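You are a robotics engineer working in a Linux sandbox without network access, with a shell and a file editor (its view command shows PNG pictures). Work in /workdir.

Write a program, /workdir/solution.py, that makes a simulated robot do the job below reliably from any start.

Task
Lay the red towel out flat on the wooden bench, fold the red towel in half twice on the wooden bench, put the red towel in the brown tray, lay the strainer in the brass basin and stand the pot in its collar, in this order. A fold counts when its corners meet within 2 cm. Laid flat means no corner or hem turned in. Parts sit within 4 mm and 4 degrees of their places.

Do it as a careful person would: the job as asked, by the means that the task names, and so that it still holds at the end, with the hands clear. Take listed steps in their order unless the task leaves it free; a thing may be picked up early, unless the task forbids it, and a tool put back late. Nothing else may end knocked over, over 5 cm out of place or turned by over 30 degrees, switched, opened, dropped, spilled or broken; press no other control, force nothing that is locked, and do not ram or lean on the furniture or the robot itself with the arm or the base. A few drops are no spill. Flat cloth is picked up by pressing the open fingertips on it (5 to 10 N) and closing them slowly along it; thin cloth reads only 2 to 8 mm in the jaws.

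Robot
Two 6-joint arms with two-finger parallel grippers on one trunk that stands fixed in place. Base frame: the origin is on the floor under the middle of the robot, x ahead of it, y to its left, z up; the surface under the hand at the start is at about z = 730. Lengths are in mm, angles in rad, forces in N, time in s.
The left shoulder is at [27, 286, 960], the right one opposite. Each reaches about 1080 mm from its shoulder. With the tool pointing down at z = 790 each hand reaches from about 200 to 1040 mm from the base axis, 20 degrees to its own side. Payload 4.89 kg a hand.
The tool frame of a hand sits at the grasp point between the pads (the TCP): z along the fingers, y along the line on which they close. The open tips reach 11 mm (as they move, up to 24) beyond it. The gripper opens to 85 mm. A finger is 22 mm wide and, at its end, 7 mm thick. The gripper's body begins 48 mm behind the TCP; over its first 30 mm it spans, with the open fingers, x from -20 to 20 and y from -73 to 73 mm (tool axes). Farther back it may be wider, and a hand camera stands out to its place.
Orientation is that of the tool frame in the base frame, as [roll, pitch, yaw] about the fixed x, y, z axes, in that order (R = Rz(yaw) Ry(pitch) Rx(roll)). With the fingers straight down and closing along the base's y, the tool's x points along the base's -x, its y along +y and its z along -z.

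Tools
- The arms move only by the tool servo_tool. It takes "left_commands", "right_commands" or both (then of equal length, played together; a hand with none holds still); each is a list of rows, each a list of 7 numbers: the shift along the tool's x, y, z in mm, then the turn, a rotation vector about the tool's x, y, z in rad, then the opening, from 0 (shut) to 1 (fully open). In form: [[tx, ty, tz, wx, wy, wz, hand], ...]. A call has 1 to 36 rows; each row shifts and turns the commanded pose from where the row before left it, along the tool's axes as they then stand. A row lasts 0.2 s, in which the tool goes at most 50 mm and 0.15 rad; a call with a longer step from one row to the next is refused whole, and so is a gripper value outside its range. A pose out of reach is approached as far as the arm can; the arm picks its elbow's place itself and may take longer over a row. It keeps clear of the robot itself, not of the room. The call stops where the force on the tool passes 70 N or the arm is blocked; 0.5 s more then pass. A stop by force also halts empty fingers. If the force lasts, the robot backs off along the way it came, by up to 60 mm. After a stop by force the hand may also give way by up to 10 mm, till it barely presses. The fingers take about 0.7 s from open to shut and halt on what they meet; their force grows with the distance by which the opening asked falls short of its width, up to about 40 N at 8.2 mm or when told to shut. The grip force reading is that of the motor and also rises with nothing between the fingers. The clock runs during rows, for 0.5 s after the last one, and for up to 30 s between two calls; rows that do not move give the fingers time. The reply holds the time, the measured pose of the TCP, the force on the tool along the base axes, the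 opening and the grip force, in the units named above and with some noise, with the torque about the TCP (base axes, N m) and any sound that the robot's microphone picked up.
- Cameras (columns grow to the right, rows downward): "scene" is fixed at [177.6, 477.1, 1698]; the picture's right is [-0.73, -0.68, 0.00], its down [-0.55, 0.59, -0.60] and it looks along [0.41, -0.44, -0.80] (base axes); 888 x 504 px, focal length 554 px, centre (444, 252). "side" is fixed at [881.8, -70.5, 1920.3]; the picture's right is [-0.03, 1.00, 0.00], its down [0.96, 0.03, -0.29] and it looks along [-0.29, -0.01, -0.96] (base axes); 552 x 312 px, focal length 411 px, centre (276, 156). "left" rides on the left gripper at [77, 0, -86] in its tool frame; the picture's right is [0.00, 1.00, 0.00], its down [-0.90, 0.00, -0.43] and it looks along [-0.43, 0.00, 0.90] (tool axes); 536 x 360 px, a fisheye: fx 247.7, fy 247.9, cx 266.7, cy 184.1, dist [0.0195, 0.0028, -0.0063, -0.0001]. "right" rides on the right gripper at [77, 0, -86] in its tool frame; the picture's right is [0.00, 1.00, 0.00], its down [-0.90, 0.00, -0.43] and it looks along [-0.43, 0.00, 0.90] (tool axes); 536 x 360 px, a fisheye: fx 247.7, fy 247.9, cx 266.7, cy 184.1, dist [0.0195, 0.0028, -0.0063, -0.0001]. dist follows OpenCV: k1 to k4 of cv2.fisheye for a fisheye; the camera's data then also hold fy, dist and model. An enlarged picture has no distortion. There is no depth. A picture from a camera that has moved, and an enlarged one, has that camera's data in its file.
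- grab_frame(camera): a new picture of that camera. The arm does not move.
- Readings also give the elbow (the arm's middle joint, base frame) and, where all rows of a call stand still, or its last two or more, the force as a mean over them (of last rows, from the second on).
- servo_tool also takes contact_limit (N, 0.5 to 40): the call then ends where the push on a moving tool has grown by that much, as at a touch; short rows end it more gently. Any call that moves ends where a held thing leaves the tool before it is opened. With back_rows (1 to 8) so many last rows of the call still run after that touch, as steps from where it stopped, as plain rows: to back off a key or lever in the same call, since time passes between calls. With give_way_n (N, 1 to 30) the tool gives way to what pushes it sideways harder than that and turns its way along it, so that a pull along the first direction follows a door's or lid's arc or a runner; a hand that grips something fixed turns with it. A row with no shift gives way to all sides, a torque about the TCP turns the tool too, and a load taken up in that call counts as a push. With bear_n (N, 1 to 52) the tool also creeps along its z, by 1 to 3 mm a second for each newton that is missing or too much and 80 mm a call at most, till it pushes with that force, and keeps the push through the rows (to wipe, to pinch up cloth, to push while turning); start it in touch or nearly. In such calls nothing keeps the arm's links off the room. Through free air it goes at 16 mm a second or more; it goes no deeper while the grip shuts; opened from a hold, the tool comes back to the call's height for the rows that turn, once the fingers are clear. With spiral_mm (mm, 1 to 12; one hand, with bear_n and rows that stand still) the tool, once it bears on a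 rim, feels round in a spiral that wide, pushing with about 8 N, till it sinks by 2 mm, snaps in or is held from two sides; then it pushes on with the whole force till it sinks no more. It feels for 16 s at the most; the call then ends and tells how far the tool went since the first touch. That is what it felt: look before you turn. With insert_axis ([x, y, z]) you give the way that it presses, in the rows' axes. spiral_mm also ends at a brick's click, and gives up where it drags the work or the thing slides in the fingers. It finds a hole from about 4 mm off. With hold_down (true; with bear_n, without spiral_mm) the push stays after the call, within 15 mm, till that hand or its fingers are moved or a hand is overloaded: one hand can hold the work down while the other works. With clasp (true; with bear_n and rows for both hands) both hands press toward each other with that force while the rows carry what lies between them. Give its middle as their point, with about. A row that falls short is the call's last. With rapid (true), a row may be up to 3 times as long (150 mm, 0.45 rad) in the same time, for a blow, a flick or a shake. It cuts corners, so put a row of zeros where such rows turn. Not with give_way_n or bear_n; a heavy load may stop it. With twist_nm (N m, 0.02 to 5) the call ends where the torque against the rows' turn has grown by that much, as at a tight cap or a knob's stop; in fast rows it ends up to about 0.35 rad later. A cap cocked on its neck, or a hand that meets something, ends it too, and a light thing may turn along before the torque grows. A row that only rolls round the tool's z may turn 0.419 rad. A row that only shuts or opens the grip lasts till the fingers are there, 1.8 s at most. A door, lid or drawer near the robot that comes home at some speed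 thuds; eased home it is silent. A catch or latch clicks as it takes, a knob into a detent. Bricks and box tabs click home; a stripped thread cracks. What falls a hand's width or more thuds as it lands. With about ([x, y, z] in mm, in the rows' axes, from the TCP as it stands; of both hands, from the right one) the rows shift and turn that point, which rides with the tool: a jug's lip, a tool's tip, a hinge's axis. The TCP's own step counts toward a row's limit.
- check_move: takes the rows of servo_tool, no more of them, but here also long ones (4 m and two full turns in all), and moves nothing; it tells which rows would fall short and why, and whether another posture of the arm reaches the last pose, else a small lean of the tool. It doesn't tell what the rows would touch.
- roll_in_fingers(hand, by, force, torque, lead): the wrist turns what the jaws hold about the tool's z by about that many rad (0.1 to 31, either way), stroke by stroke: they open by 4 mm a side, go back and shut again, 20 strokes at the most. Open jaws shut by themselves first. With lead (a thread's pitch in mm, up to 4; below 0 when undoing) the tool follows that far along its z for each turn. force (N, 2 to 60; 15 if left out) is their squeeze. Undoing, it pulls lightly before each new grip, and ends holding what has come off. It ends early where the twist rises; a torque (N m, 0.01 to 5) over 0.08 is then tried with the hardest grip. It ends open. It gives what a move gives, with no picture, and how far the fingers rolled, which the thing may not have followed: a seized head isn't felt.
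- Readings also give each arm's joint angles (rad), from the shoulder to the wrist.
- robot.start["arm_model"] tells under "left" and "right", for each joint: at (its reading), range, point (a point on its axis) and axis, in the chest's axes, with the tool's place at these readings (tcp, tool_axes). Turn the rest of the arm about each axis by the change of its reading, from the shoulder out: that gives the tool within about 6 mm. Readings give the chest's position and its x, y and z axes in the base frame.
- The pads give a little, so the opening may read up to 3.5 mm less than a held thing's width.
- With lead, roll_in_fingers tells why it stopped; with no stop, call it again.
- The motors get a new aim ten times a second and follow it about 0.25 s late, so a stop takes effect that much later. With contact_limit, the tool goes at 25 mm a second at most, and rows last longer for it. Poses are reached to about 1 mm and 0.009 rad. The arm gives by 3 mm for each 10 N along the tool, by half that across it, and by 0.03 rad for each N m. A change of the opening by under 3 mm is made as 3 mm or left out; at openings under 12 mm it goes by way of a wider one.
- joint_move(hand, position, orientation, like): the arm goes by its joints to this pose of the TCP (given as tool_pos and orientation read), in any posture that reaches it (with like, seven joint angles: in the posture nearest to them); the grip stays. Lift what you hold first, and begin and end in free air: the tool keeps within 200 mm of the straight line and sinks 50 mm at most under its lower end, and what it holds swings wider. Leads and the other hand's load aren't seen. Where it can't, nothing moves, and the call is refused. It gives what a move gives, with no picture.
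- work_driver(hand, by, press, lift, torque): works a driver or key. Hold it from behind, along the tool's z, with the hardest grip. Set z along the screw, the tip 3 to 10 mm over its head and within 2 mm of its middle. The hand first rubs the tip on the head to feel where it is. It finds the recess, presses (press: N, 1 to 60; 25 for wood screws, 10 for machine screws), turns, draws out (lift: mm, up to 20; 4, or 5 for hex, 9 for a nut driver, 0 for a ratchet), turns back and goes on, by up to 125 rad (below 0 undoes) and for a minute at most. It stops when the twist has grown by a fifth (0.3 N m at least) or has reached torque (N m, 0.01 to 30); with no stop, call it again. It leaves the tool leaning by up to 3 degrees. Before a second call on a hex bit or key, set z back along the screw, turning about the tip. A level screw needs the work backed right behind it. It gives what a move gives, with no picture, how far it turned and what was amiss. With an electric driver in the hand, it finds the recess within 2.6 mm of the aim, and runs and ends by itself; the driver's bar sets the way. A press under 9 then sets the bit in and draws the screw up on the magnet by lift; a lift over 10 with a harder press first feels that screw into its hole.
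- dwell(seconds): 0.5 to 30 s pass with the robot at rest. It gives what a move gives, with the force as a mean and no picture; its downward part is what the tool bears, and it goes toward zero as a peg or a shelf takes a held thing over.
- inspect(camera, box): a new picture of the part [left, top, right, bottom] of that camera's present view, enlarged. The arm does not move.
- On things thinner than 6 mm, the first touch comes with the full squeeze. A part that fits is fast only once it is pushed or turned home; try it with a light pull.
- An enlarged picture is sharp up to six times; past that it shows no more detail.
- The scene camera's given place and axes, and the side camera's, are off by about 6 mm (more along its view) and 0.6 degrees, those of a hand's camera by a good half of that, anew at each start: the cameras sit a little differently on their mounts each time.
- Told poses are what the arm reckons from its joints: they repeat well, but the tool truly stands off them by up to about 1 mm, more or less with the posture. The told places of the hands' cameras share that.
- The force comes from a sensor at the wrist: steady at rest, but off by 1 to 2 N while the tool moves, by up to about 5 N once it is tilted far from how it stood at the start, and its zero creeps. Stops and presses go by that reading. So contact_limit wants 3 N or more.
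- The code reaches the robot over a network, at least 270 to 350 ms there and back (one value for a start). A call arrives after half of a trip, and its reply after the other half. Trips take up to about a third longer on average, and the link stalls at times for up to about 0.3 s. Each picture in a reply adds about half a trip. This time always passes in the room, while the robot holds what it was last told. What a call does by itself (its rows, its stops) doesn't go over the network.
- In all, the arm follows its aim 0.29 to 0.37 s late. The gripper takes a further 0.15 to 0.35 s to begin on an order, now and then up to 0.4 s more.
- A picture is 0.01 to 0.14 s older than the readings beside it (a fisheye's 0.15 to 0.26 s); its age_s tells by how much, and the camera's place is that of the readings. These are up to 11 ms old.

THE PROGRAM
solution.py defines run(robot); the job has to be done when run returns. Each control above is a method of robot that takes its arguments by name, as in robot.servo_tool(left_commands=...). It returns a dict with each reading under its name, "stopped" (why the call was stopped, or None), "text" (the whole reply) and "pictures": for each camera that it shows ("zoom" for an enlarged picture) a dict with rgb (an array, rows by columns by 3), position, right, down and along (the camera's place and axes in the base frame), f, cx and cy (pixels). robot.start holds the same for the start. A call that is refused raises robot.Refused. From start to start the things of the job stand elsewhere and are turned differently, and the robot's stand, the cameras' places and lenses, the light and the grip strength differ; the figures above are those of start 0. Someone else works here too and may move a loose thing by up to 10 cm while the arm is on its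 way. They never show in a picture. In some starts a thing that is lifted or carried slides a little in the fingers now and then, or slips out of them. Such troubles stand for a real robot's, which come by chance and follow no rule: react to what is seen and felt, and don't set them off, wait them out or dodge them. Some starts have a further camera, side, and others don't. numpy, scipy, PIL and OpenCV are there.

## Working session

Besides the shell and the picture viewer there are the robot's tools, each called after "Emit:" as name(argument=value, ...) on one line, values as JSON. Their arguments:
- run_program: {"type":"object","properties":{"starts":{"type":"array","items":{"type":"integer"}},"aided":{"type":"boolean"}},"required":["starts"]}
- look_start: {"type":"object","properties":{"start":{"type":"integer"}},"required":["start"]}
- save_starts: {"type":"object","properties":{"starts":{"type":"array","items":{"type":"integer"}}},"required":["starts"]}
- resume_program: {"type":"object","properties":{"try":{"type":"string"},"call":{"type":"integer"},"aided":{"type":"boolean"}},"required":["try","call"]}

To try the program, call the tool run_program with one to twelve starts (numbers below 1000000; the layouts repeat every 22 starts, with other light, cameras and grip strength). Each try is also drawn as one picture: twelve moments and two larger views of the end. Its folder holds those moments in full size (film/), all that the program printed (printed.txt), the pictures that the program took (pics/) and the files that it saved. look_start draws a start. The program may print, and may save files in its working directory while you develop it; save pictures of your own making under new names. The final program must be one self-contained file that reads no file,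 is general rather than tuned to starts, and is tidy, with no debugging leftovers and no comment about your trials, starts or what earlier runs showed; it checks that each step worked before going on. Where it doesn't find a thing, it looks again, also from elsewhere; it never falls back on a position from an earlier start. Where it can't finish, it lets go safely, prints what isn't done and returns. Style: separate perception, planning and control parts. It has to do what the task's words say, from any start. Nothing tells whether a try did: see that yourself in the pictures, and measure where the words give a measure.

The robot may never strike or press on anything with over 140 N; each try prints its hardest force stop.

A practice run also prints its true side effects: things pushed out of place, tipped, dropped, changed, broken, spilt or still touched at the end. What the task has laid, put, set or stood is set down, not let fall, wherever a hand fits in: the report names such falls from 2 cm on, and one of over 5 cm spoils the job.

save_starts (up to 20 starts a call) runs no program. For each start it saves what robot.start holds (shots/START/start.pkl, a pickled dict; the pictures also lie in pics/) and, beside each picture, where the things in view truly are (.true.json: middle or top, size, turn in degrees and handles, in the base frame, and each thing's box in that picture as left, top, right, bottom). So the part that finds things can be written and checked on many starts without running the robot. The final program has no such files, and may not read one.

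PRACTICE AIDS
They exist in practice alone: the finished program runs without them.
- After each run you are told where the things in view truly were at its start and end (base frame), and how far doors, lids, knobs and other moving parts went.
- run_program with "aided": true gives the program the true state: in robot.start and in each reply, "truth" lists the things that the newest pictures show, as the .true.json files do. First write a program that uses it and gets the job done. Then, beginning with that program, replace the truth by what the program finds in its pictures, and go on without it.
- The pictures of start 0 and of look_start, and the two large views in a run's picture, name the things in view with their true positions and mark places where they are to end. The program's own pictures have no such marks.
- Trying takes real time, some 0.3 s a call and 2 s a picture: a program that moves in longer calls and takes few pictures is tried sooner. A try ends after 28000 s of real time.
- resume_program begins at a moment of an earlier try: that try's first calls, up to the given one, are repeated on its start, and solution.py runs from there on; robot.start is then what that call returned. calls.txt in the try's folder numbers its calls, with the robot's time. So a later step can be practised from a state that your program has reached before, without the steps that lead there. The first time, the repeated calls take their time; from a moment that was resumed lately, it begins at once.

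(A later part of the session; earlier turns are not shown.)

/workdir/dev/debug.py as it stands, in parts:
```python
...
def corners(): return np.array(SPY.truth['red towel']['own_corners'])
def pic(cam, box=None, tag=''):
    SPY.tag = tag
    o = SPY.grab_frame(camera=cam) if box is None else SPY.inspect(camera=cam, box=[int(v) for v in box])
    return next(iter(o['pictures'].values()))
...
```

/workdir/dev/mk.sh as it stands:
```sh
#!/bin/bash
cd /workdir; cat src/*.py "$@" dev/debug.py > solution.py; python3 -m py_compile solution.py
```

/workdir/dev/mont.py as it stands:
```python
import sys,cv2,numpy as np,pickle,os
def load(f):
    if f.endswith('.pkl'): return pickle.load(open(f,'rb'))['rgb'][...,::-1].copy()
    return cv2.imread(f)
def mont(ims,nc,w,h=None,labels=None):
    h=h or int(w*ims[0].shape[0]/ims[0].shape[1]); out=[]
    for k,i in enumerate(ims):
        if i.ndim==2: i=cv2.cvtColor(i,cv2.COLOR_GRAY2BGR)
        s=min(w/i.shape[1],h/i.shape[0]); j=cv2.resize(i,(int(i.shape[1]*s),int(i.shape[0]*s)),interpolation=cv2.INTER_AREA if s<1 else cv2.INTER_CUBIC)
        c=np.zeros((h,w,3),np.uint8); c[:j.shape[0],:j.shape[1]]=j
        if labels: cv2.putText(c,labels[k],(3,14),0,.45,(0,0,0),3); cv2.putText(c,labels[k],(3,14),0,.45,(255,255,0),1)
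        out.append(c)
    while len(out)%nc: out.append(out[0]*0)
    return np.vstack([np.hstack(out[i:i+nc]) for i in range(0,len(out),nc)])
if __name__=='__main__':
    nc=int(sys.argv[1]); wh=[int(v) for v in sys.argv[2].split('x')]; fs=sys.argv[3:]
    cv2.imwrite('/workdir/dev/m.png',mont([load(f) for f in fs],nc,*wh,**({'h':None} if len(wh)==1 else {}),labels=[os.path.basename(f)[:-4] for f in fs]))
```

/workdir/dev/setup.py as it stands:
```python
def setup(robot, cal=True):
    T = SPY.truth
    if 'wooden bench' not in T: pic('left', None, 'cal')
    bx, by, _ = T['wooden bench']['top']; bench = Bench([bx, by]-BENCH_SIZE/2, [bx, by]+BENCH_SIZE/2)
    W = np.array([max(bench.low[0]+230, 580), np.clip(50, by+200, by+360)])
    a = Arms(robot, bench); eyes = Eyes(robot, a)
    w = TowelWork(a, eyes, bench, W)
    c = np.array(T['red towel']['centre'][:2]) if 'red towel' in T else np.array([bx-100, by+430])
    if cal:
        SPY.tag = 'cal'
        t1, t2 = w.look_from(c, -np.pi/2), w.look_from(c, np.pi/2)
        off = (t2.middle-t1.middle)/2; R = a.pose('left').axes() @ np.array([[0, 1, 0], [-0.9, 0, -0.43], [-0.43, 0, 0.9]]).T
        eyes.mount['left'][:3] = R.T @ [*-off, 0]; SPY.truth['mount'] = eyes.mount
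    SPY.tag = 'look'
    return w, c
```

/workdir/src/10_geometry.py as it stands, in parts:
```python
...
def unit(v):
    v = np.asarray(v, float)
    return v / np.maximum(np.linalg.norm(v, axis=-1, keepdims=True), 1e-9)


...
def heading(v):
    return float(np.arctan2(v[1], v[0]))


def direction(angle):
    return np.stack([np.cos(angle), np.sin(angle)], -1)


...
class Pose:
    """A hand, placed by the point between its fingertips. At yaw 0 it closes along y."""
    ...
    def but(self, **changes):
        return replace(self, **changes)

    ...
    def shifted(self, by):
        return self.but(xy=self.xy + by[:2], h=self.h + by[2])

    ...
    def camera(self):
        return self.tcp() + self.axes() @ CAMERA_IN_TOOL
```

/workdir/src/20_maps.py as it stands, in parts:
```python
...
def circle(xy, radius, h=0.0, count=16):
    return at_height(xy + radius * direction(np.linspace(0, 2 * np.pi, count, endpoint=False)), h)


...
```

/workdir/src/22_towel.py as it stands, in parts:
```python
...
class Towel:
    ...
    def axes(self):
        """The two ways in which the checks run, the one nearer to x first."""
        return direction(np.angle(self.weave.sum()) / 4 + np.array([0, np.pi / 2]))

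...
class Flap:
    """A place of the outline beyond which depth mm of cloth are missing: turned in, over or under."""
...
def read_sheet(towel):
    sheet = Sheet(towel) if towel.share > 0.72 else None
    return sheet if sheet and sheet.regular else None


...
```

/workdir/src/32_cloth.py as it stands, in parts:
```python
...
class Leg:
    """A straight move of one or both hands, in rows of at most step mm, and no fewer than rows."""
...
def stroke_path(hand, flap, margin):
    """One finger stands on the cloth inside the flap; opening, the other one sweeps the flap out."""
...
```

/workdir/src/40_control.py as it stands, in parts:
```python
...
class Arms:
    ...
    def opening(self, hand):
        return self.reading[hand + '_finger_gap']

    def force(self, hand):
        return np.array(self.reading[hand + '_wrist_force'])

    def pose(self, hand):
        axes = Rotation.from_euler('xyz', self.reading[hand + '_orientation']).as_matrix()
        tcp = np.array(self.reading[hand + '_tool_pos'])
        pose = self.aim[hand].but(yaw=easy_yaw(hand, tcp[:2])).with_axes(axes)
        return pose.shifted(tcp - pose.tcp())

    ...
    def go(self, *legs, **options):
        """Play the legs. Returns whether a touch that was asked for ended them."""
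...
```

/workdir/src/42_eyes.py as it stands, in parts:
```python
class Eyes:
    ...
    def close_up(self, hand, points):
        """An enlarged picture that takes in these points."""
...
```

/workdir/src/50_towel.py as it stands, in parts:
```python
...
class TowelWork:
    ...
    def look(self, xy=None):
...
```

Emit:
run_program(starts=[0,2,4,5,7,10], aided=true)

```text
start 0: the program ran to its end; ended at 307 s after 94 calls; force stops 0; side effects: none; picture: runs/024_start0/film.png
truly, at the start (base frame, mm): red towel middle [654.0, 333.0, 752.0], its own corners [[706.0, 233.0, 731.0], [629.0, 354.0, 731.0], [566.0, 313.0, 731.0], [742.0, 354.0, 731.0]], 20% lying open; wooden bench top [728.0, -120.0, 730.0], turned 90.0 degrees; towel tray top [451.0, -402.0, 735.0], turned -88.0 degrees; brass basin middle [680.0, -301.0, 755.0], turned -90.0 degrees; brass strainer middle [707.0, -528.0, 744.0], turned 36.0 degrees; brass water pot middle [827.0, -356.0, 783.0], turned 158.0 degrees; brown tray middle [451.0, -402.0, 741.0], turned -88.0 degrees; camera rig leaflet middle [467.0, -1044.0, 1213.0], turned -90.0 degrees
truly, at the end (base frame, mm): red towel middle [653.0, -37.0, 735.0], its own corners [[720.0, -135.0, 731.0], [712.0, -139.0, 736.0], [730.0, -135.0, 731.0], [712.0, -137.0, 751.0]], 26% lying open; wooden bench top [728.0, -120.0, 730.0], turned 90.0 degrees; towel tray top [451.0, -402.0, 735.0], turned -88.0 degrees; brass basin middle [680.0, -301.0, 755.0], turned -90.0 degrees; brass strainer middle [707.0, -528.0, 744.0], turned 36.0 degrees; brass water pot middle [827.0, -356.0, 783.0], turned 158.0 degrees; brown tray middle [451.0, -402.0, 741.0], turned -88.0 degrees; reed mat middle [728.0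, -385.0, 732.0], turned -90.0 degrees
flat 11 217.3 0.98

start 2: the program ran to its end; ended at 221 s after 62 calls; force stops 0; side effects: none; picture: runs/024_start2/film.png
truly, at the start (base frame, mm): red towel middle [581.0, 140.0, 752.0], its own corners [[664.0, 48.0, 731.0], [549.0, 151.0, 733.0], [505.0, 90.0, 731.0], [643.0, 190.0, 731.0]], 20% lying open; wooden bench top [678.0, -270.0, 730.0], turned 90.0 degrees; towel tray top [416.0, -580.0, 735.0], turned -85.0 degrees; brass basin middle [656.0, -464.0, 755.0], turned -90.0 degrees; brass strainer middle [655.0, -636.0, 744.0], turned -90.0 degrees; brass water pot middle [812.0, -636.0, 783.0], turned -158.0 degrees; brown tray middle [416.0, -580.0, 741.0], turned -85.0 degrees
truly, at the end (base frame, mm): red towel middle [646.0, -36.0, 736.0], its own corners [[711.0, -152.0, 736.0], [603.0, 16.0, 753.0], [704.0, -148.0, 731.0], [704.0, -156.0, 737.0]], 25% lying open; wooden bench top [678.0, -270.0, 730.0], turned 90.0 degrees; towel tray top [416.0, -580.0, 735.0], turned -85.0 degrees; brass basin middle [656.0, -464.0, 755.0], turned -90.0 degrees; brass strainer middle [655.0, -636.0, 744.0], turned -90.0 degrees; brass water pot middle [812.0, -636.0, 783.0], turned -158.0 degrees; brown tray middle [416.0, -580.0, 741.0], turned -85.0 degrees; reed mat middle [705.0, -548.0, 732.0], turned -90.0 degrees
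flat 7 138.8 0.97

start 4: the program ran to its end; ended at 239 s after 59 calls; force stops 0; side effects: none; picture: runs/024_start4/film.png
truly, at the start (base frame, mm): red towel middle [759.0, 406.0, 752.0], its own corners [[857.0, 356.0, 731.0], [729.0, 414.0, 731.0], [708.0, 335.0, 731.0], [822.0, 490.0, 731.0]], 21% lying open; wooden bench top [828.0, -20.0, 730.0], turned 90.0 degrees; towel tray top [549.0, -268.0, 735.0], turned -92.0 degrees; brass basin middle [783.0, -236.0, 755.0], turned -86.0 degrees; brass strainer middle [791.0, -408.0, 744.0], turned -86.0 degrees; brass water pot middle [932.0, -419.0, 783.0], turned -165.0 degrees; brown tray middle [549.0, -268.0, 741.0], turned -92.0 degrees; reed mat middle [836.0, -317.0, 732.0], turned -86.0 degrees
truly, at the end (base frame, mm): red towel middle [635.0, 289.0, 733.0], its own corners [[780.0, 390.0, 732.0], [774.0, 369.0, 744.0], [501.0, 389.0, 743.0], [490.0, 387.0, 744.0]], 51% lying open; wooden bench top [828.0, -20.0, 730.0], turned 90.0 degrees; towel tray top [549.0, -268.0, 735.0], turned -92.0 degrees; brass basin middle [783.0, -236.0, 755.0], turned -86.0 degrees; brass strainer middle [791.0, -408.0, 744.0], turned -86.0 degrees; brass water pot middle [932.0, -419.0, 783.0], turned -165.0 degrees
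flat 10 221.7 0.99
EXC Trouble('a pose was out of reach')

start 5: the program ran to its end; ended at 740 s after 183 calls; force stops 0; side effects: none; picture: runs/024_start5/film.png
truly, at the start (base frame, mm): red towel middle [515.0, 289.0, 749.0], its own corners [[575.0, 185.0, 731.0], [491.0, 306.0, 733.0], [421.0, 238.0, 731.0], [623.0, 323.0, 731.0]], 22% lying open; wooden bench top [628.0, -170.0, 730.0], turned 90.0 degrees; towel tray top [355.0, -435.0, 735.0], turned -87.0 degrees; brass basin middle [586.0, -349.0, 755.0], turned -90.0 degrees; brass strainer middle [646.0, -577.0, 744.0], turned 117.0 degrees; brass water pot middle [743.0, -405.0, 783.0], turned 146.0 degrees; reed mat middle [634.0, -433.0, 732.0], turned -90.0 degrees; brown tray middle [355.0, -435.0, 741.0], turned -87.0 degrees
truly, at the end (base frame, mm): red towel middle [557.0, 67.0, 732.0], its own corners [[426.0, -143.0, 741.0], [432.0, 230.0, 736.0], [686.0, 284.0, 731.0], [715.0, -126.0, 736.0]], 98% lying open; wooden bench top [628.0, -170.0, 730.0], turned 90.0 degrees; towel tray top [355.0, -435.0, 735.0], turned -87.0 degrees; brass basin middle [586.0, -349.0, 755.0], turned -90.0 degrees; brass strainer middle [646.0, -577.0, 744.0], turned 117.0 degrees; brass water pot middle [743.0, -405.0, 783.0], turned 146.0 degrees; reed mat middle [634.0, -433.0, 732.0], turned -90.0 degrees; brown tray middle [355.0, -435.0, 741.0], turned -87.0 degrees
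EXC Trouble('the towel would not lie flat')

start 7: the program ran to its end; ended at 695 s after 162 calls; force stops 0; side effects: none; picture: runs/024_start7/film.png
truly, at the start (base frame, mm): red towel middle [537.0, 93.0, 750.0], its own corners [[608.0, -2.0, 731.0], [509.0, 106.0, 731.0], [470.0, 49.0, 731.0], [627.0, 148.0, 731.0]], 23% lying open; wooden bench top [628.0, -370.0, 730.0], turned 90.0 degrees; towel tray top [343.0, -623.0, 735.0], turned -91.0 degrees; brass basin middle [590.0, -547.0, 755.0], turned -86.0 degrees; brass strainer middle [601.0, -719.0, 744.0], turned -86.0 degrees; brass water pot middle [723.0, -694.0, 783.0], turned -177.0 degrees; brown tray middle [343.0, -623.0, 741.0], turned -91.0 degrees; reed mat middle [645.0, -627.0, 732.0], turned -86.0 degrees
truly, at the end (base frame, mm): red towel middle [548.0, -12.0, 732.0], its own corners [[659.0, 195.0, 731.0], [651.0, -219.0, 731.0], [442.0, -210.0, 758.0], [447.0, 185.0, 744.0]], 82% lying open; wooden bench top [628.0, -370.0, 730.0], turned 90.0 degrees; towel tray top [343.0, -623.0, 735.0], turned -91.0 degrees; brass basin middle [590.0, -547.0, 755.0], turned -86.0 degrees; brass strainer middle [601.0, -719.0, 744.0], turned -86.0 degrees; brass water pot middle [723.0, -694.0, 783.0], turned -177.0 degrees; reed mat middle [645.0, -627.0, 732.0], turned -86.0 degrees; brown tray middle [343.0, -623.0, 741.0], turned -91.0 degrees
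EXC Trouble('the towel would not lie flat')

start 10: the program ran to its end; ended at 475 s after 129 calls; force stops 1, the hardest at 70 N; side effects: none; picture: runs/024_start10/film.png
truly, at the start (base frame, mm): red towel middle [560.0, 224.0, 750.0], its own corners [[678.0, 197.0, 731.0], [531.0, 227.0, 731.0], [512.0, 123.0, 731.0], [642.0, 304.0, 731.0]], 23% lying open; wooden bench top [678.0, -170.0, 730.0], turned 90.0 degrees; towel tray top [404.0, -455.0, 735.0], turned -88.0 degrees; brass basin middle [641.0, -263.0, 754.0], turned -62.0 degrees; brass strainer middle [698.0, -571.0, 744.0], turned 106.0 degrees; brass water pot middle [798.0, -407.0, 783.0], turned 74.0 degrees; brown tray middle [404.0, -455.0, 741.0], turned -88.0 degrees; reed mat middle [678.0, -435.0, 732.0], turned -90.0 degrees
truly, at the end (base frame, mm): red towel middle [552.0, 20.0, 736.0], its own corners [[662.0, -208.0, 731.0], [703.0, 187.0, 731.0], [435.0, 240.0, 746.0], [438.0, -122.0, 754.0]], 88% lying open; wooden bench top [678.0, -170.0, 730.0], turned 90.0 degrees; towel tray top [404.0, -455.0, 735.0], turned -88.0 degrees; brass basin middle [405.0, -123.0, 750.0], turned 34.0 degrees; brass strainer middle [698.0, -571.0, 744.0], turned 106.0 degrees; brass water pot middle [798.0, -407.0, 783.0], turned 74.0 degrees; brown tray middle [404.0, -455.0, 741.0], turned -88.0 degrees; reed mat middle [678.0, -435.0, 732.0], turned -90.0 degrees
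EXC Trouble('the towel would not lie flat')
```

```bash
cd /workdir; grep -E "out of reach|!!|check .*would|joints" runs/024_*/log.txt | cut -c10-330; python3 dev/show.py 10 195 $(for s in runs/024_*; do ls $s/p*.pkl | tail -n +4; done)
```

```text
start0/log.txt:!! trail stopped in row 2 (left hand): the held thing left the tool; the commanded pose is now the measured one
start0/log.txt:!! trail stopped in row 10 (left hand): the held thing left the tool; the commanded pose is now the measured one
start10/log.txt:!! smooth stopped in row 16 (left hand): the force on the tool passed its limit at 70 N (the readings are from after the stop); the commanded pose is now the measured one
start10/log.txt:!! spread the cloth was not caught
start10/log.txt:!! spread stopped in row 4 (right hand): the held thing left the tool; the commanded pose is now the measured one
start4/log.txt:  [629] t=239.1 l [786.2, 386.0, 67.7] F[-0.4, -0.8, -1.7] g24.0 r [482.8, 379.2, 61.2] F[-0.6, -0.7, -0.6] g23.5 left hand out of reach, approached as far as the arm can: row 5 (row 5: the arm would meet the other arm; short by 23.0 mm and 0.0 rad) | right hand out of reach, approached as far as the arm 
start4/log.txt:   joints [-0.236, 1.019, 0.0, 0.901, 1.386, 1.281, -1.124] [1.082, 1.353, 0.0, 0.37, 1.731, 2.149, 0.387]
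start4/log.txt:!! fold a pose was out of reach
start4/log.txt:    raise Trouble(stopped or 'a pose was out of reach')
start4/log.txt:<run_path>.Trouble: a pose was out of reach
start5/log.txt:!! spread stopped in row 18 (right hand): the held thing left the tool; the commanded pose is now the measured one
```

View /workdir/dev/m.png

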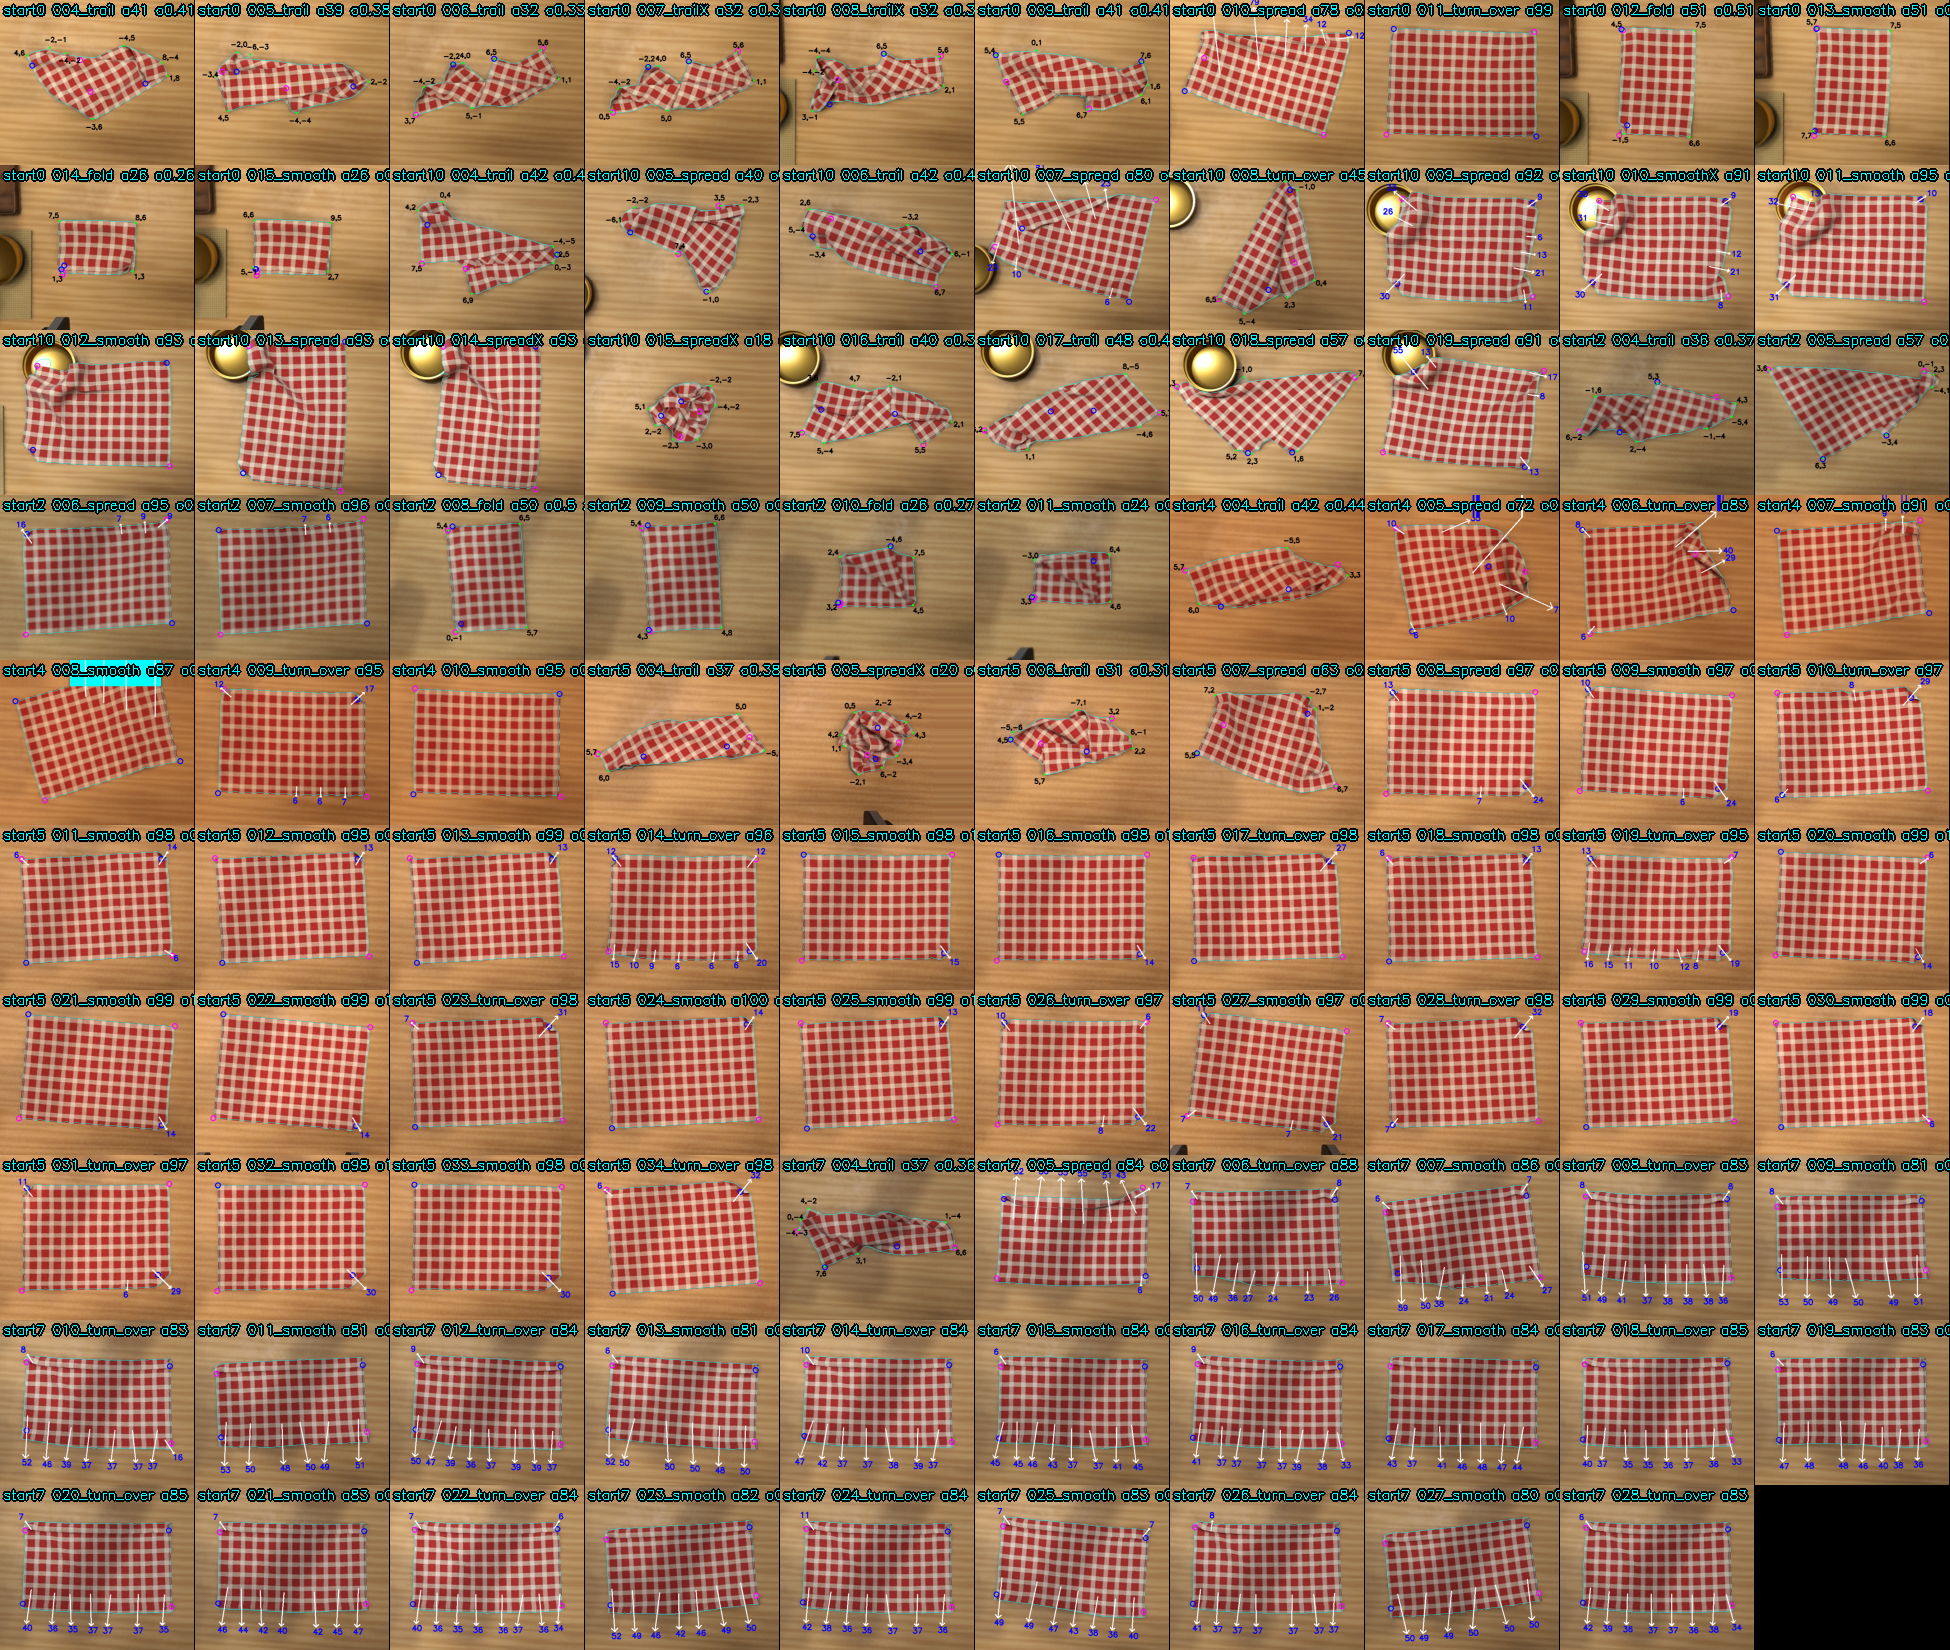

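```bash
cd /workdir && cat > dev/calls.sh <<'E'
#!/bin/bash
# picture number -> call number
for d in "$@"; do echo -n "$d: "; paste -d= <(ls /workdir/runs/$d/p*.pkl | xargs -n1 basename | sed 's/.pkl//;s/^p0*//') <(grep -E 'inspect|grab_frame' /workdir/runs/$d/calls.txt | awk '{print $1}') | tr '\n' ' '; echo; done
E
chmod +x dev/calls.sh; dev/calls.sh 024_start{0,2,4,5} | cut -c1-330; grep -E "^pic 1[0-6]" runs/024_start5/log.txt; grep -A7 "== fold" runs/024_start2/log.txt | tail -8 | cut -c1-140; grep "^pic" runs/024_start{0,2}/log.txt | grep -A1 fold
cat > dev/e20.py <<'E'
def near(w, xy, yaw, hand='left', d=130, lean=.55):
    a = w.arms; P = Pose(np.zeros(2), 0, yaw, lean*direction(yaw))
    ray = P.axes() @ unit([-.12, 0, 1]); P = P.shifted(np.array([*xy, 735]) - (d+75)*ray - P.camera())
    a.go({hand: P.but(h=P.h+60)}, {hand: P}); SPY.tag = 'z'; return w.eyes.close_up(hand, circle(xy, 45, 5))
def run(robot):
    w, c = setup(robot, False); a = w.arms; t = w.look(); f = read_sheet(t).flaps[0]; print(f)
    near(w, f.xy, heading(-f.outward)+1.57); near(w, f.xy, heading(f.outward), lean=.3)
    legs = stroke_path('left', f, 16); a.go(*legs[:3])
    for k in (3, 5, 7):
        a.go(*legs[k:k+2]); pic('left', [187, 130, 347, 270], 's')
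    a.go(*legs[9:]); near(w, f.xy, heading(-f.outward)+1.57)
E
dev/mk.sh dev/setup.py dev/e20.py
```

```text
024_start0: 1_cal=2 2_cal=4 3_look=6 4_trail=14 5_trail=22 6_trail=30 7_trailX=38 8_trailX=46 9_trail=54 10_spread=63 11_turn_over=70 12_fold=78 13_smooth=82 14_fold=90 15_smooth=94 
024_start2: 1_cal=2 2_cal=4 3_look=6 4_trail=14 5_spread=23 6_spread=32 7_smooth=38 8_fold=46 9_smooth=50 10_fold=58 11_smooth=62 
024_start4: 1_cal=2 2_cal=4 3_look=6 4_trail=14 5_spread=23 6_turn_over=31 7_smooth=36 8_smooth=40 9_turn_over=47 10_smooth=53 
024_start5: 1_cal=2 2_cal=4 3_look=6 4_trail=14 5_spreadX=23 6_trail=31 7_spread=40 8_spread=49 9_smooth=54 10_turn_over=61 11_smooth=66 12_smooth=71 13_smooth=74 14_turn_over=81 15_smooth=87 16_smooth=90 17_turn_over=97 18_smooth=100 19_turn_over=107 20_smooth=112 21_smooth=116 22_smooth=119 23_turn_over=126 24_smooth=130 25_sm
pic 10 turn_over [[424, -146, 736], [438, 227, 733], [696, 273, 732], [708, -132, 740]] 0.97 744.0
pic 11 smooth [[424, -148, 736], [424, 241, 754], [693, 272, 732], [713, -135, 738]] 0.98 754.0
pic 12 smooth [[421, -155, 736], [423, 242, 754], [694, 274, 732], [712, -135, 738]] 0.99 754.0
pic 13 smooth [[421, -155, 736], [423, 241, 754], [694, 274, 732], [712, -135, 738]] 0.99 754.0
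pic 14 turn_over [[697, -160, 731], [697, 232, 731], [441, 250, 731], [438, -142, 741]] 0.97 751.0
pic 15 smooth [[725, -160, 731], [704, 236, 731], [430, 258, 731], [430, -155, 736]] 1.0 740.0
pic 16 smooth [[725, -160, 731], [707, 238, 731], [430, 258, 731], [430, -155, 736]] 1.0 739.0
== fold
check every row is in reach
  [527] t=184.8 l [416.7, 36.6, 131.7] F[0.3, -0.4, 1.3] g49.5 r [427.2, -161.3, 131.3] F[0.5, 0.1, 0.0] g49.5 
  [531] t=187.0 l [417.3, 35.5, 22.9] F[-1.0, -0.3, 4.6] g50.1 r [430.4, -160.6, 22.9] F[0.9, -0.3, 6.3] g50.1 
  [543] t=190.7 l [442.6, 38.7, 30.3] F[-0.4, 0.3, 0.1] g2.7 r [454.2, -159.2, 29.9] F[0.3, 0.6, 0.1] g1.5 
  [558] t=194.1 l [689.7, 51.4, 34.6] F[-1.9, 0.2, 0.9] g2.7 r [699.3, -143.4, 35.7] F[0.7, 1.7, 4.6] g1.5 
  [569] t=197.6 l [729.1, 53.4, 91.0] F[-2.1, -0.2, 0.9] g23.7 r [738.5, -140.9, 92.2] F[1.0, 0.4, -0.5] g24.0 
  [573] t=202.1 l [645.8, 50.4, 405.6] F[0.3, -0.1, 0.6] g85.2 r [519.4, -418.8, 261.4] F[0.9, 0.4, 0.0] g85.2 
runs/024_start0/log.txt:pic 12 fold [[719, -133, 732], [691, -111, 743], [427, -123, 737], [424, -127, 731]] 0.51 744.0
runs/024_start0/log.txt:pic 13 smooth [[720, -134, 732], [707, -132, 749], [421, -126, 737], [423, -128, 731]] 0.5 749.0
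runs/024_start0/log.txt:pic 14 fold [[718, -133, 731], [710, -137, 741], [725, -134, 734], [699, -129, 749]] 0.26 754.0
runs/024_start0/log.txt:pic 15 smooth [[720, -135, 731], [712, -139, 736], [730, -135, 731], [712, -137, 751]] 0.26 755.0
--
runs/024_start2/log.txt:pic 8 fold [[427, -160, 743], [416, -147, 740], [710, -139, 731], [687, -123, 744]] 0.5 745.0
runs/024_start2/log.txt:pic 9 smooth [[426, -167, 742], [418, -150, 737], [713, -143, 731], [709, -147, 747]] 0.51 747.0
runs/024_start2/log.txt:pic 10 fold [[705, -149, 740], [541, -8, 744], [699, -147, 731], [698, -154, 741]] 0.27 762.0
runs/024_start2/log.txt:pic 11 smooth [[711, -152, 736], [603, 16, 753], [704, -148, 731], [704, -156, 737]] 0.25 763.0
```

Emit:
resume_program(try="024_start5", call=66, aided=true)

```text
start 5: the program ran to its end; ended at 271 s after 19 calls; force stops 0; side effects: none; picture: runs/025_start5/film.png
truly, at the start (base frame, mm): red towel middle [515.0, 289.0, 749.0], its own corners [[575.0, 185.0, 731.0], [491.0, 306.0, 733.0], [421.0, 238.0, 731.0], [623.0, 323.0, 731.0]], 22% lying open; wooden bench top [628.0, -170.0, 730.0], turned 90.0 degrees; towel tray top [355.0, -435.0, 735.0], turned -87.0 degrees; brass basin middle [586.0, -349.0, 755.0], turned -90.0 degrees; brass strainer middle [646.0, -577.0, 744.0], turned 117.0 degrees; brass water pot middle [743.0, -405.0, 783.0], turned 146.0 degrees; reed mat middle [634.0, -433.0, 732.0], turned -90.0 degrees; brown tray middle [355.0, -435.0, 741.0], turned -87.0 degrees
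truly, at the end (base frame, mm): red towel middle [552.0, 69.0, 732.0], its own corners [[420.0, -144.0, 736.0], [414.0, 246.0, 754.0], [681.0, 284.0, 732.0], [709.0, -126.0, 738.0]], 99% lying open; wooden bench top [628.0, -170.0, 730.0], turned 90.0 degrees; towel tray top [355.0, -435.0, 735.0], turned -87.0 degrees; brass basin middle [586.0, -349.0, 755.0], turned -90.0 degrees; brass strainer middle [646.0, -577.0, 744.0], turned 117.0 degrees; brass water pot middle [743.0, -405.0, 783.0], turned 146.0 degrees; reed mat middle [634.0, -433.0, 732.0], turned -90.0 degrees; brown tray middle [355.0, -435.0, 741.0], turned -87.0 degrees
Flap(xy=array([414.38383424, 245.32195969]), outward=array([-0.84307184,  0.53780096]), depth=13.68987668576191)
```

```bash
cd /workdir; grep ^pic runs/025_start5/log.txt; python3 dev/mont.py 4 450x450 runs/025_start5/p0*.pkl
```

```text
pic 1 look [[424, -148, 736], [424, 241, 754], [693, 272, 732], [713, -135, 738]] 0.98 754.0
pic 2 z [[424, -148, 736], [424, 241, 754], [693, 272, 732], [713, -135, 738]] 0.98 754.0
pic 3 z [[424, -148, 736], [424, 241, 754], [693, 272, 732], [713, -135, 738]] 0.98 754.0
pic 4 s [[424, -148, 736], [421, 242, 754], [693, 272, 732], [713, -135, 738]] 0.98 754.0
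pic 5 s [[424, -148, 736], [410, 253, 749], [690, 276, 732], [713, -135, 738]] 0.99 749.0
pic 6 s [[424, -148, 736], [400, 258, 747], [686, 280, 732], [713, -130, 738]] 1.0 747.0
pic 7 z [[420, -144, 736], [414, 246, 754], [681, 284, 732], [709, -126, 738]] 0.99 754.0
```

View /workdir/dev/m.png

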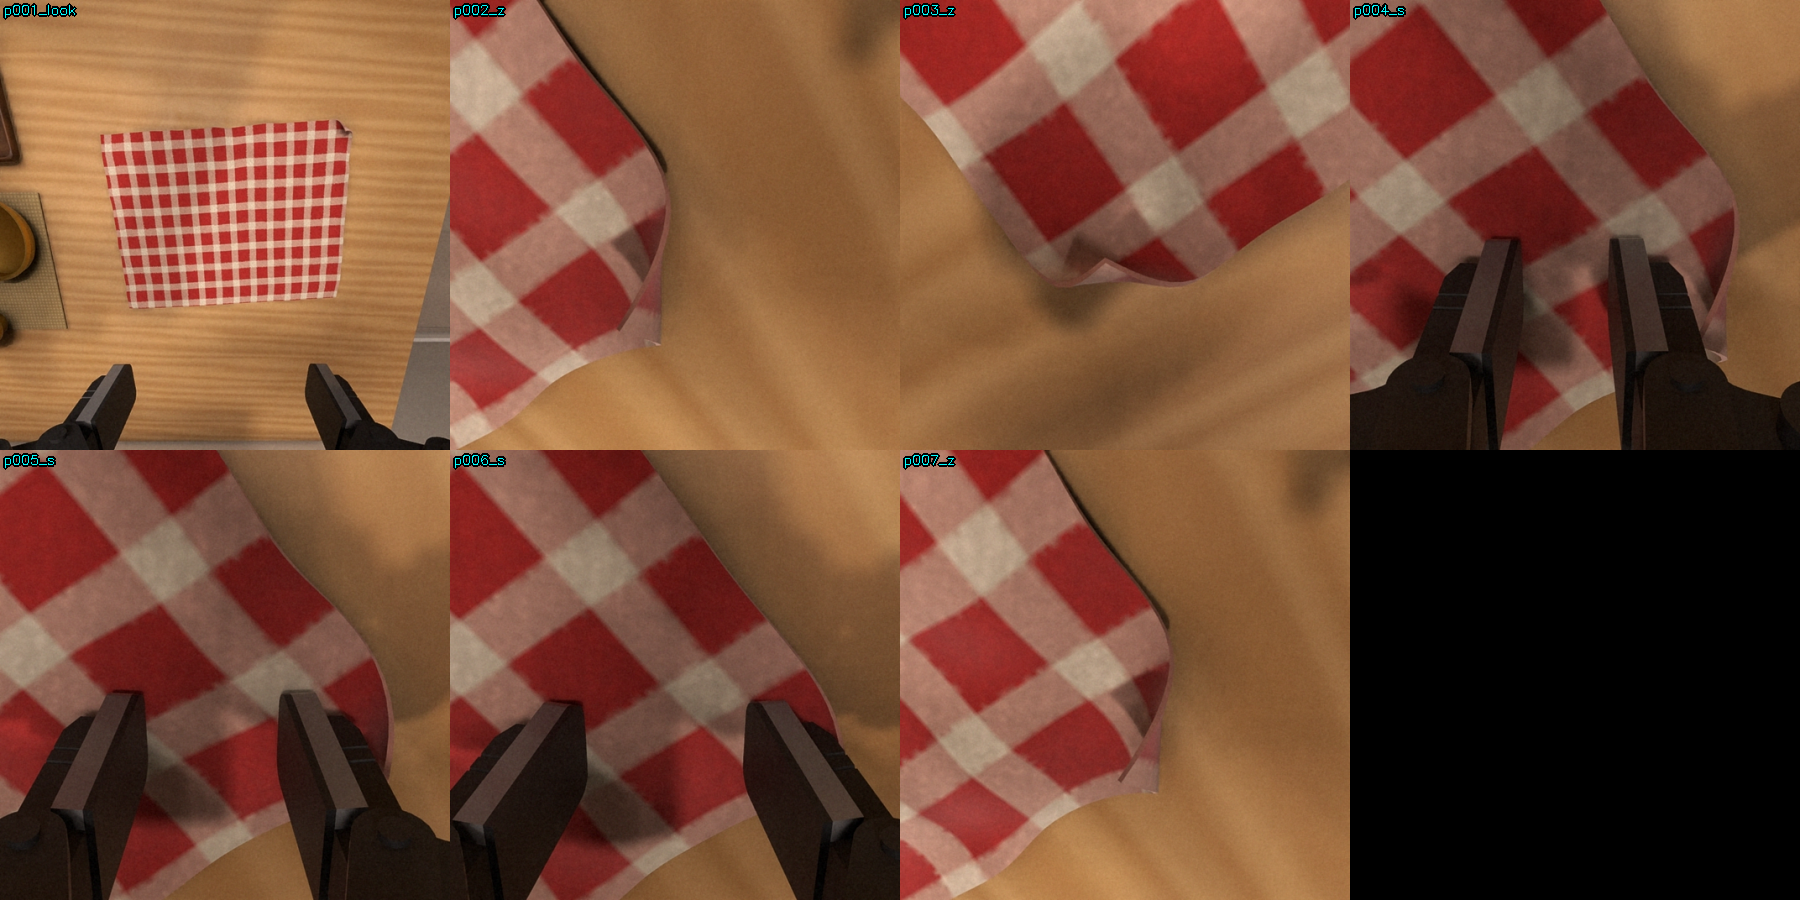

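```bash
cd /workdir && sed -n 1,4p dev/e20.py >> dev/setup.py && cat > dev/e20.py <<'E'
def run(robot):
    w, c = setup(robot, False); a = w.arms; t = w.look(); f = read_sheet(t).flaps[0]
    ax = t.axes(); c = t.corners()[0, 1]; print(c)
    def st(tag): pic('left', [187, 130, 347, 270], tag); print(tag, corners()[1], corners()[2])
    for way, side in ((-ax[0], -ax[1]), (ax[1], ax[0]))*2:
        a.go(*stroke_path('left', Flap(c+side*6-way*15, way, 15), 16)); st('sq')
    w.look()
E
dev/mk.sh dev/setup.py dev/e20.py
```

```text
(no output)
```

Emit:
resume_program(try="024_start5", call=66, aided=true)

```text
start 5: the program ran to its end; ended at 278 s after 15 calls; force stops 0; side effects: none; picture: runs/026_start5/film.png
truly, at the start (base frame, mm): red towel middle [515.0, 289.0, 749.0], its own corners [[575.0, 185.0, 731.0], [491.0, 306.0, 733.0], [421.0, 238.0, 731.0], [623.0, 323.0, 731.0]], 22% lying open; wooden bench top [628.0, -170.0, 730.0], turned 90.0 degrees; towel tray top [355.0, -435.0, 735.0], turned -87.0 degrees; brass basin middle [586.0, -349.0, 755.0], turned -90.0 degrees; brass strainer middle [646.0, -577.0, 744.0], turned 117.0 degrees; brass water pot middle [743.0, -405.0, 783.0], turned 146.0 degrees; reed mat middle [634.0, -433.0, 732.0], turned -90.0 degrees; brown tray middle [355.0, -435.0, 741.0], turned -87.0 degrees
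truly, at the end (base frame, mm): red towel middle [558.0, 62.0, 732.0], its own corners [[424.0, -148.0, 736.0], [423.0, 241.0, 754.0], [690.0, 275.0, 732.0], [713.0, -135.0, 738.0]], 98% lying open; wooden bench top [628.0, -170.0, 730.0], turned 90.0 degrees; towel tray top [355.0, -435.0, 735.0], turned -87.0 degrees; brass basin middle [586.0, -349.0, 755.0], turned -90.0 degrees; brass strainer middle [646.0, -577.0, 744.0], turned 117.0 degrees; brass water pot middle [743.0, -405.0, 783.0], turned 146.0 degrees; reed mat middle [634.0, -433.0, 732.0], turned -90.0 degrees; brown tray middle [355.0, -435.0, 741.0], turned -87.0 degrees
[402.46892192 250.43594728]
sq [425. 240. 754.] [691. 274. 732.]
sq [424. 240. 754.] [691. 274. 732.]
sq [424. 241. 754.] [690. 275. 732.]
sq [423. 241. 754.] [690. 275. 732.]
```

```bash
cd /workdir && cat > dev/e20.py <<'E'
def run(robot):
    w, c = setup(robot, False); a = w.arms; t = w.look(); f = read_sheet(t).flaps[0]
    def st(tag): pic('left', [187, 130, 347, 270], tag); print(tag, corners()[1], corners()[2], a.opening('left'), a.force('left'))
    legs = stroke_path('left', f, 16); a.go(*legs[:9]); st('a')
    for k in (9, 10, 11):
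        a.go(legs[k]); st('b')
        if corners()[1][2] < 734: break
    robot.dwell(seconds=8); st('c')
    a.go({'left': a.pose('left').but(h=45)}); st('up')
    robot.dwell(seconds=8); st('later')
E
dev/mk.sh dev/setup.py dev/e20.py
```

```text
(no output)
```

Emit:
resume_program(try="024_start5", call=66, aided=true)

```text
start 5: the program ran to its end; ended at 273 s after 15 calls; force stops 0; side effects: none; picture: runs/027_start5/film.png
truly, at the start (base frame, mm): red towel middle [515.0, 289.0, 749.0], its own corners [[575.0, 185.0, 731.0], [491.0, 306.0, 733.0], [421.0, 238.0, 731.0], [623.0, 323.0, 731.0]], 22% lying open; wooden bench top [628.0, -170.0, 730.0], turned 90.0 degrees; towel tray top [355.0, -435.0, 735.0], turned -87.0 degrees; brass basin middle [586.0, -349.0, 755.0], turned -90.0 degrees; brass strainer middle [646.0, -577.0, 744.0], turned 117.0 degrees; brass water pot middle [743.0, -405.0, 783.0], turned 146.0 degrees; reed mat middle [634.0, -433.0, 732.0], turned -90.0 degrees; brown tray middle [355.0, -435.0, 741.0], turned -87.0 degrees
truly, at the end (base frame, mm): red towel middle [559.0, 62.0, 732.0], its own corners [[424.0, -148.0, 736.0], [424.0, 240.0, 754.0], [693.0, 273.0, 732.0], [713.0, -135.0, 738.0]], 98% lying open; wooden bench top [628.0, -170.0, 730.0], turned 90.0 degrees; towel tray top [355.0, -435.0, 735.0], turned -87.0 degrees; brass basin middle [586.0, -349.0, 755.0], turned -90.0 degrees; brass strainer middle [646.0, -577.0, 744.0], turned 117.0 degrees; brass water pot middle [743.0, -405.0, 783.0], turned 146.0 degrees; reed mat middle [634.0, -433.0, 732.0], turned -90.0 degrees; brown tray middle [355.0, -435.0, 741.0], turned -87.0 degrees
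a [400. 259. 731.] [693. 272. 732.] 48.4 [ 0.7 -1.2  4.9]
b [397. 260. 730.] [693. 273. 732.] 56.4 [ 1.5 -0.1  8.9]
c [397. 260. 730.] [693. 273. 732.] 56.4 [ 1.5 -0.1  8.9]
up [424. 240. 754.] [693. 273. 732.] 55.6 [-0.7  0.5  0.4]
later [424. 240. 754.] [693. 273. 732.] 55.6 [-0.7  0.5  0.4]
```

```bash
cd /workdir && cat > dev/e20.py <<'E'
def run(robot):
    w, c = setup(robot, False); a = w.arms; t = w.look(); f = read_sheet(t).flaps[0]
    def st(tag): pic('left', [187, 130, 347, 270], tag); print(tag, corners()[1], a.opening('left'), a.force('left')[2], SPY.truth['red towel']['top_z'])
    legs = stroke_path('left', f, 16); stand = f.xy - f.outward*40; yaw = legs[0].goals['left'].yaw
    at = lambda g, h: {'left': Pose(stand+f.outward*g/2, h, yaw, gap=g)}
    for g in (42, 34, 24):
        a.go(*legs[:8], at(50, -1), at(50, -1), Leg(at(g, -1), rows=4), Leg(at(g, -1), rows=2)); st('arch')
        a.go(at(g, 45)); st('up')
    w.look()
E
dev/mk.sh dev/setup.py dev/e20.py
```

```text
(no output)
```

Emit:
resume_program(try="024_start5", call=66, aided=true)

```text
start 5: the program ran to its end; ended at 272 s after 19 calls; force stops 0; side effects: none; picture: runs/028_start5/film.png
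truly, at the start (base frame, mm): red towel middle [515.0, 289.0, 749.0], its own corners [[575.0, 185.0, 731.0], [491.0, 306.0, 733.0], [421.0, 238.0, 731.0], [623.0, 323.0, 731.0]], 22% lying open; wooden bench top [628.0, -170.0, 730.0], turned 90.0 degrees; towel tray top [355.0, -435.0, 735.0], turned -87.0 degrees; brass basin middle [586.0, -349.0, 755.0], turned -90.0 degrees; brass strainer middle [646.0, -577.0, 744.0], turned 117.0 degrees; brass water pot middle [743.0, -405.0, 783.0], turned 146.0 degrees; reed mat middle [634.0, -433.0, 732.0], turned -90.0 degrees; brown tray middle [355.0, -435.0, 741.0], turned -87.0 degrees
truly, at the end (base frame, mm): red towel middle [558.0, 62.0, 732.0], its own corners [[424.0, -148.0, 736.0], [406.0, 248.0, 742.0], [690.0, 276.0, 732.0], [713.0, -134.0, 738.0]], 99% lying open; wooden bench top [628.0, -170.0, 730.0], turned 90.0 degrees; towel tray top [355.0, -435.0, 735.0], turned -87.0 degrees; brass basin middle [586.0, -349.0, 755.0], turned -90.0 degrees; brass strainer middle [646.0, -577.0, 744.0], turned 117.0 degrees; brass water pot middle [743.0, -405.0, 783.0], turned 146.0 degrees; reed mat middle [634.0, -433.0, 732.0], turned -90.0 degrees; brown tray middle [355.0, -435.0, 741.0], turned -87.0 degrees
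arch [405. 254. 730.] 41.2 5.4 740.0
up [411. 250. 748.] 40.4 -0.2 748.0
arch [410. 246. 730.] 32.8 4.7 744.0
up [408. 248. 746.] 35.2 -0.2 746.0
arch [419. 241. 731.] 22.4 1.9 753.0
up [406. 248. 742.] 22.4 0.0 742.0
```

```bash
cd /workdir && cat > dev/e20.py <<'E'
def run(robot):
    w, c = setup(robot, False); a = w.arms; t = w.look(); K = corners()
    def st(tag): pic('left', [137, 80, 397, 300], tag); print(tag, corners().astype(int).tolist(), a.force('left')[2], SPY.truth['red towel']['top_z'])
    st('0')
    for off, by, h in (([16, 30], [0, 12], 1.5), ([16, 30], [0, -12], 0), ([16, 30], [-10, 0], 1.5), ([40, 60], [0, 12], -1)):
        P = Pose(corners()[0, :2]+off, 50, 0, gap=0)
        a.go({'left': P}, {'left': P.but(h=14)}, Leg({'left': P.but(h=h)}, step=5), Leg({'left': P.but(h=h, xy=P.xy+by)}, step=3)); f = a.force('left')
        a.go({'left': P.but(xy=P.xy+by)}); print(f); st('n')
    w.look()
E
dev/mk.sh dev/setup.py dev/e20.py
```

```text
(no output)
```

Emit:
resume_program(try="024_start2", call=50, aided=true)

```text
start 2: the program ran to its end; ended at 209 s after 20 calls; force stops 0; side effects: none; picture: runs/029_start2/film.png
truly, at the start (base frame, mm): red towel middle [581.0, 140.0, 752.0], its own corners [[664.0, 48.0, 731.0], [549.0, 151.0, 733.0], [505.0, 90.0, 731.0], [643.0, 190.0, 731.0]], 20% lying open; wooden bench top [678.0, -270.0, 730.0], turned 90.0 degrees; towel tray top [416.0, -580.0, 735.0], turned -85.0 degrees; brass basin middle [656.0, -464.0, 755.0], turned -90.0 degrees; brass strainer middle [655.0, -636.0, 744.0], turned -90.0 degrees; brass water pot middle [812.0, -636.0, 783.0], turned -158.0 degrees; brown tray middle [416.0, -580.0, 741.0], turned -85.0 degrees
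truly, at the end (base frame, mm): red towel middle [556.0, -55.0, 733.0], its own corners [[418.0, -166.0, 740.0], [410.0, -149.0, 736.0], [706.0, -148.0, 731.0], [702.0, -152.0, 747.0]], 50% lying open; wooden bench top [678.0, -270.0, 730.0], turned 90.0 degrees; towel tray top [416.0, -580.0, 735.0], turned -85.0 degrees; brass basin middle [656.0, -464.0, 755.0], turned -90.0 degrees; brass strainer middle [655.0, -636.0, 744.0], turned -90.0 degrees; brass water pot middle [812.0, -636.0, 783.0], turned -158.0 degrees; brown tray middle [416.0, -580.0, 741.0], turned -85.0 degrees; reed mat middle [705.0, -548.0, 732.0], turned -90.0 degrees
0 [[426, -167, 742], [418, -150, 737], [713, -143, 731], [709, -147, 747]] 0.7 747.0
[-0.5 -1.9  6.1]
n [[427, -165, 741], [418, -149, 737], [712, -143, 731], [709, -147, 747]] 0.8 747.0
[-0.5  2.1  7.8]
n [[428, -176, 741], [420, -160, 737], [714, -143, 731], [711, -147, 747]] 0.1 747.0
[1.4 0.6 3.6]
n [[419, -176, 741], [411, -159, 736], [708, -148, 731], [704, -151, 747]] -0.1 747.0
[-0.2 -3.1  6.3]
n [[418, -166, 740], [410, -149, 736], [706, -148, 731], [702, -152, 747]] 0.4 747.0
```

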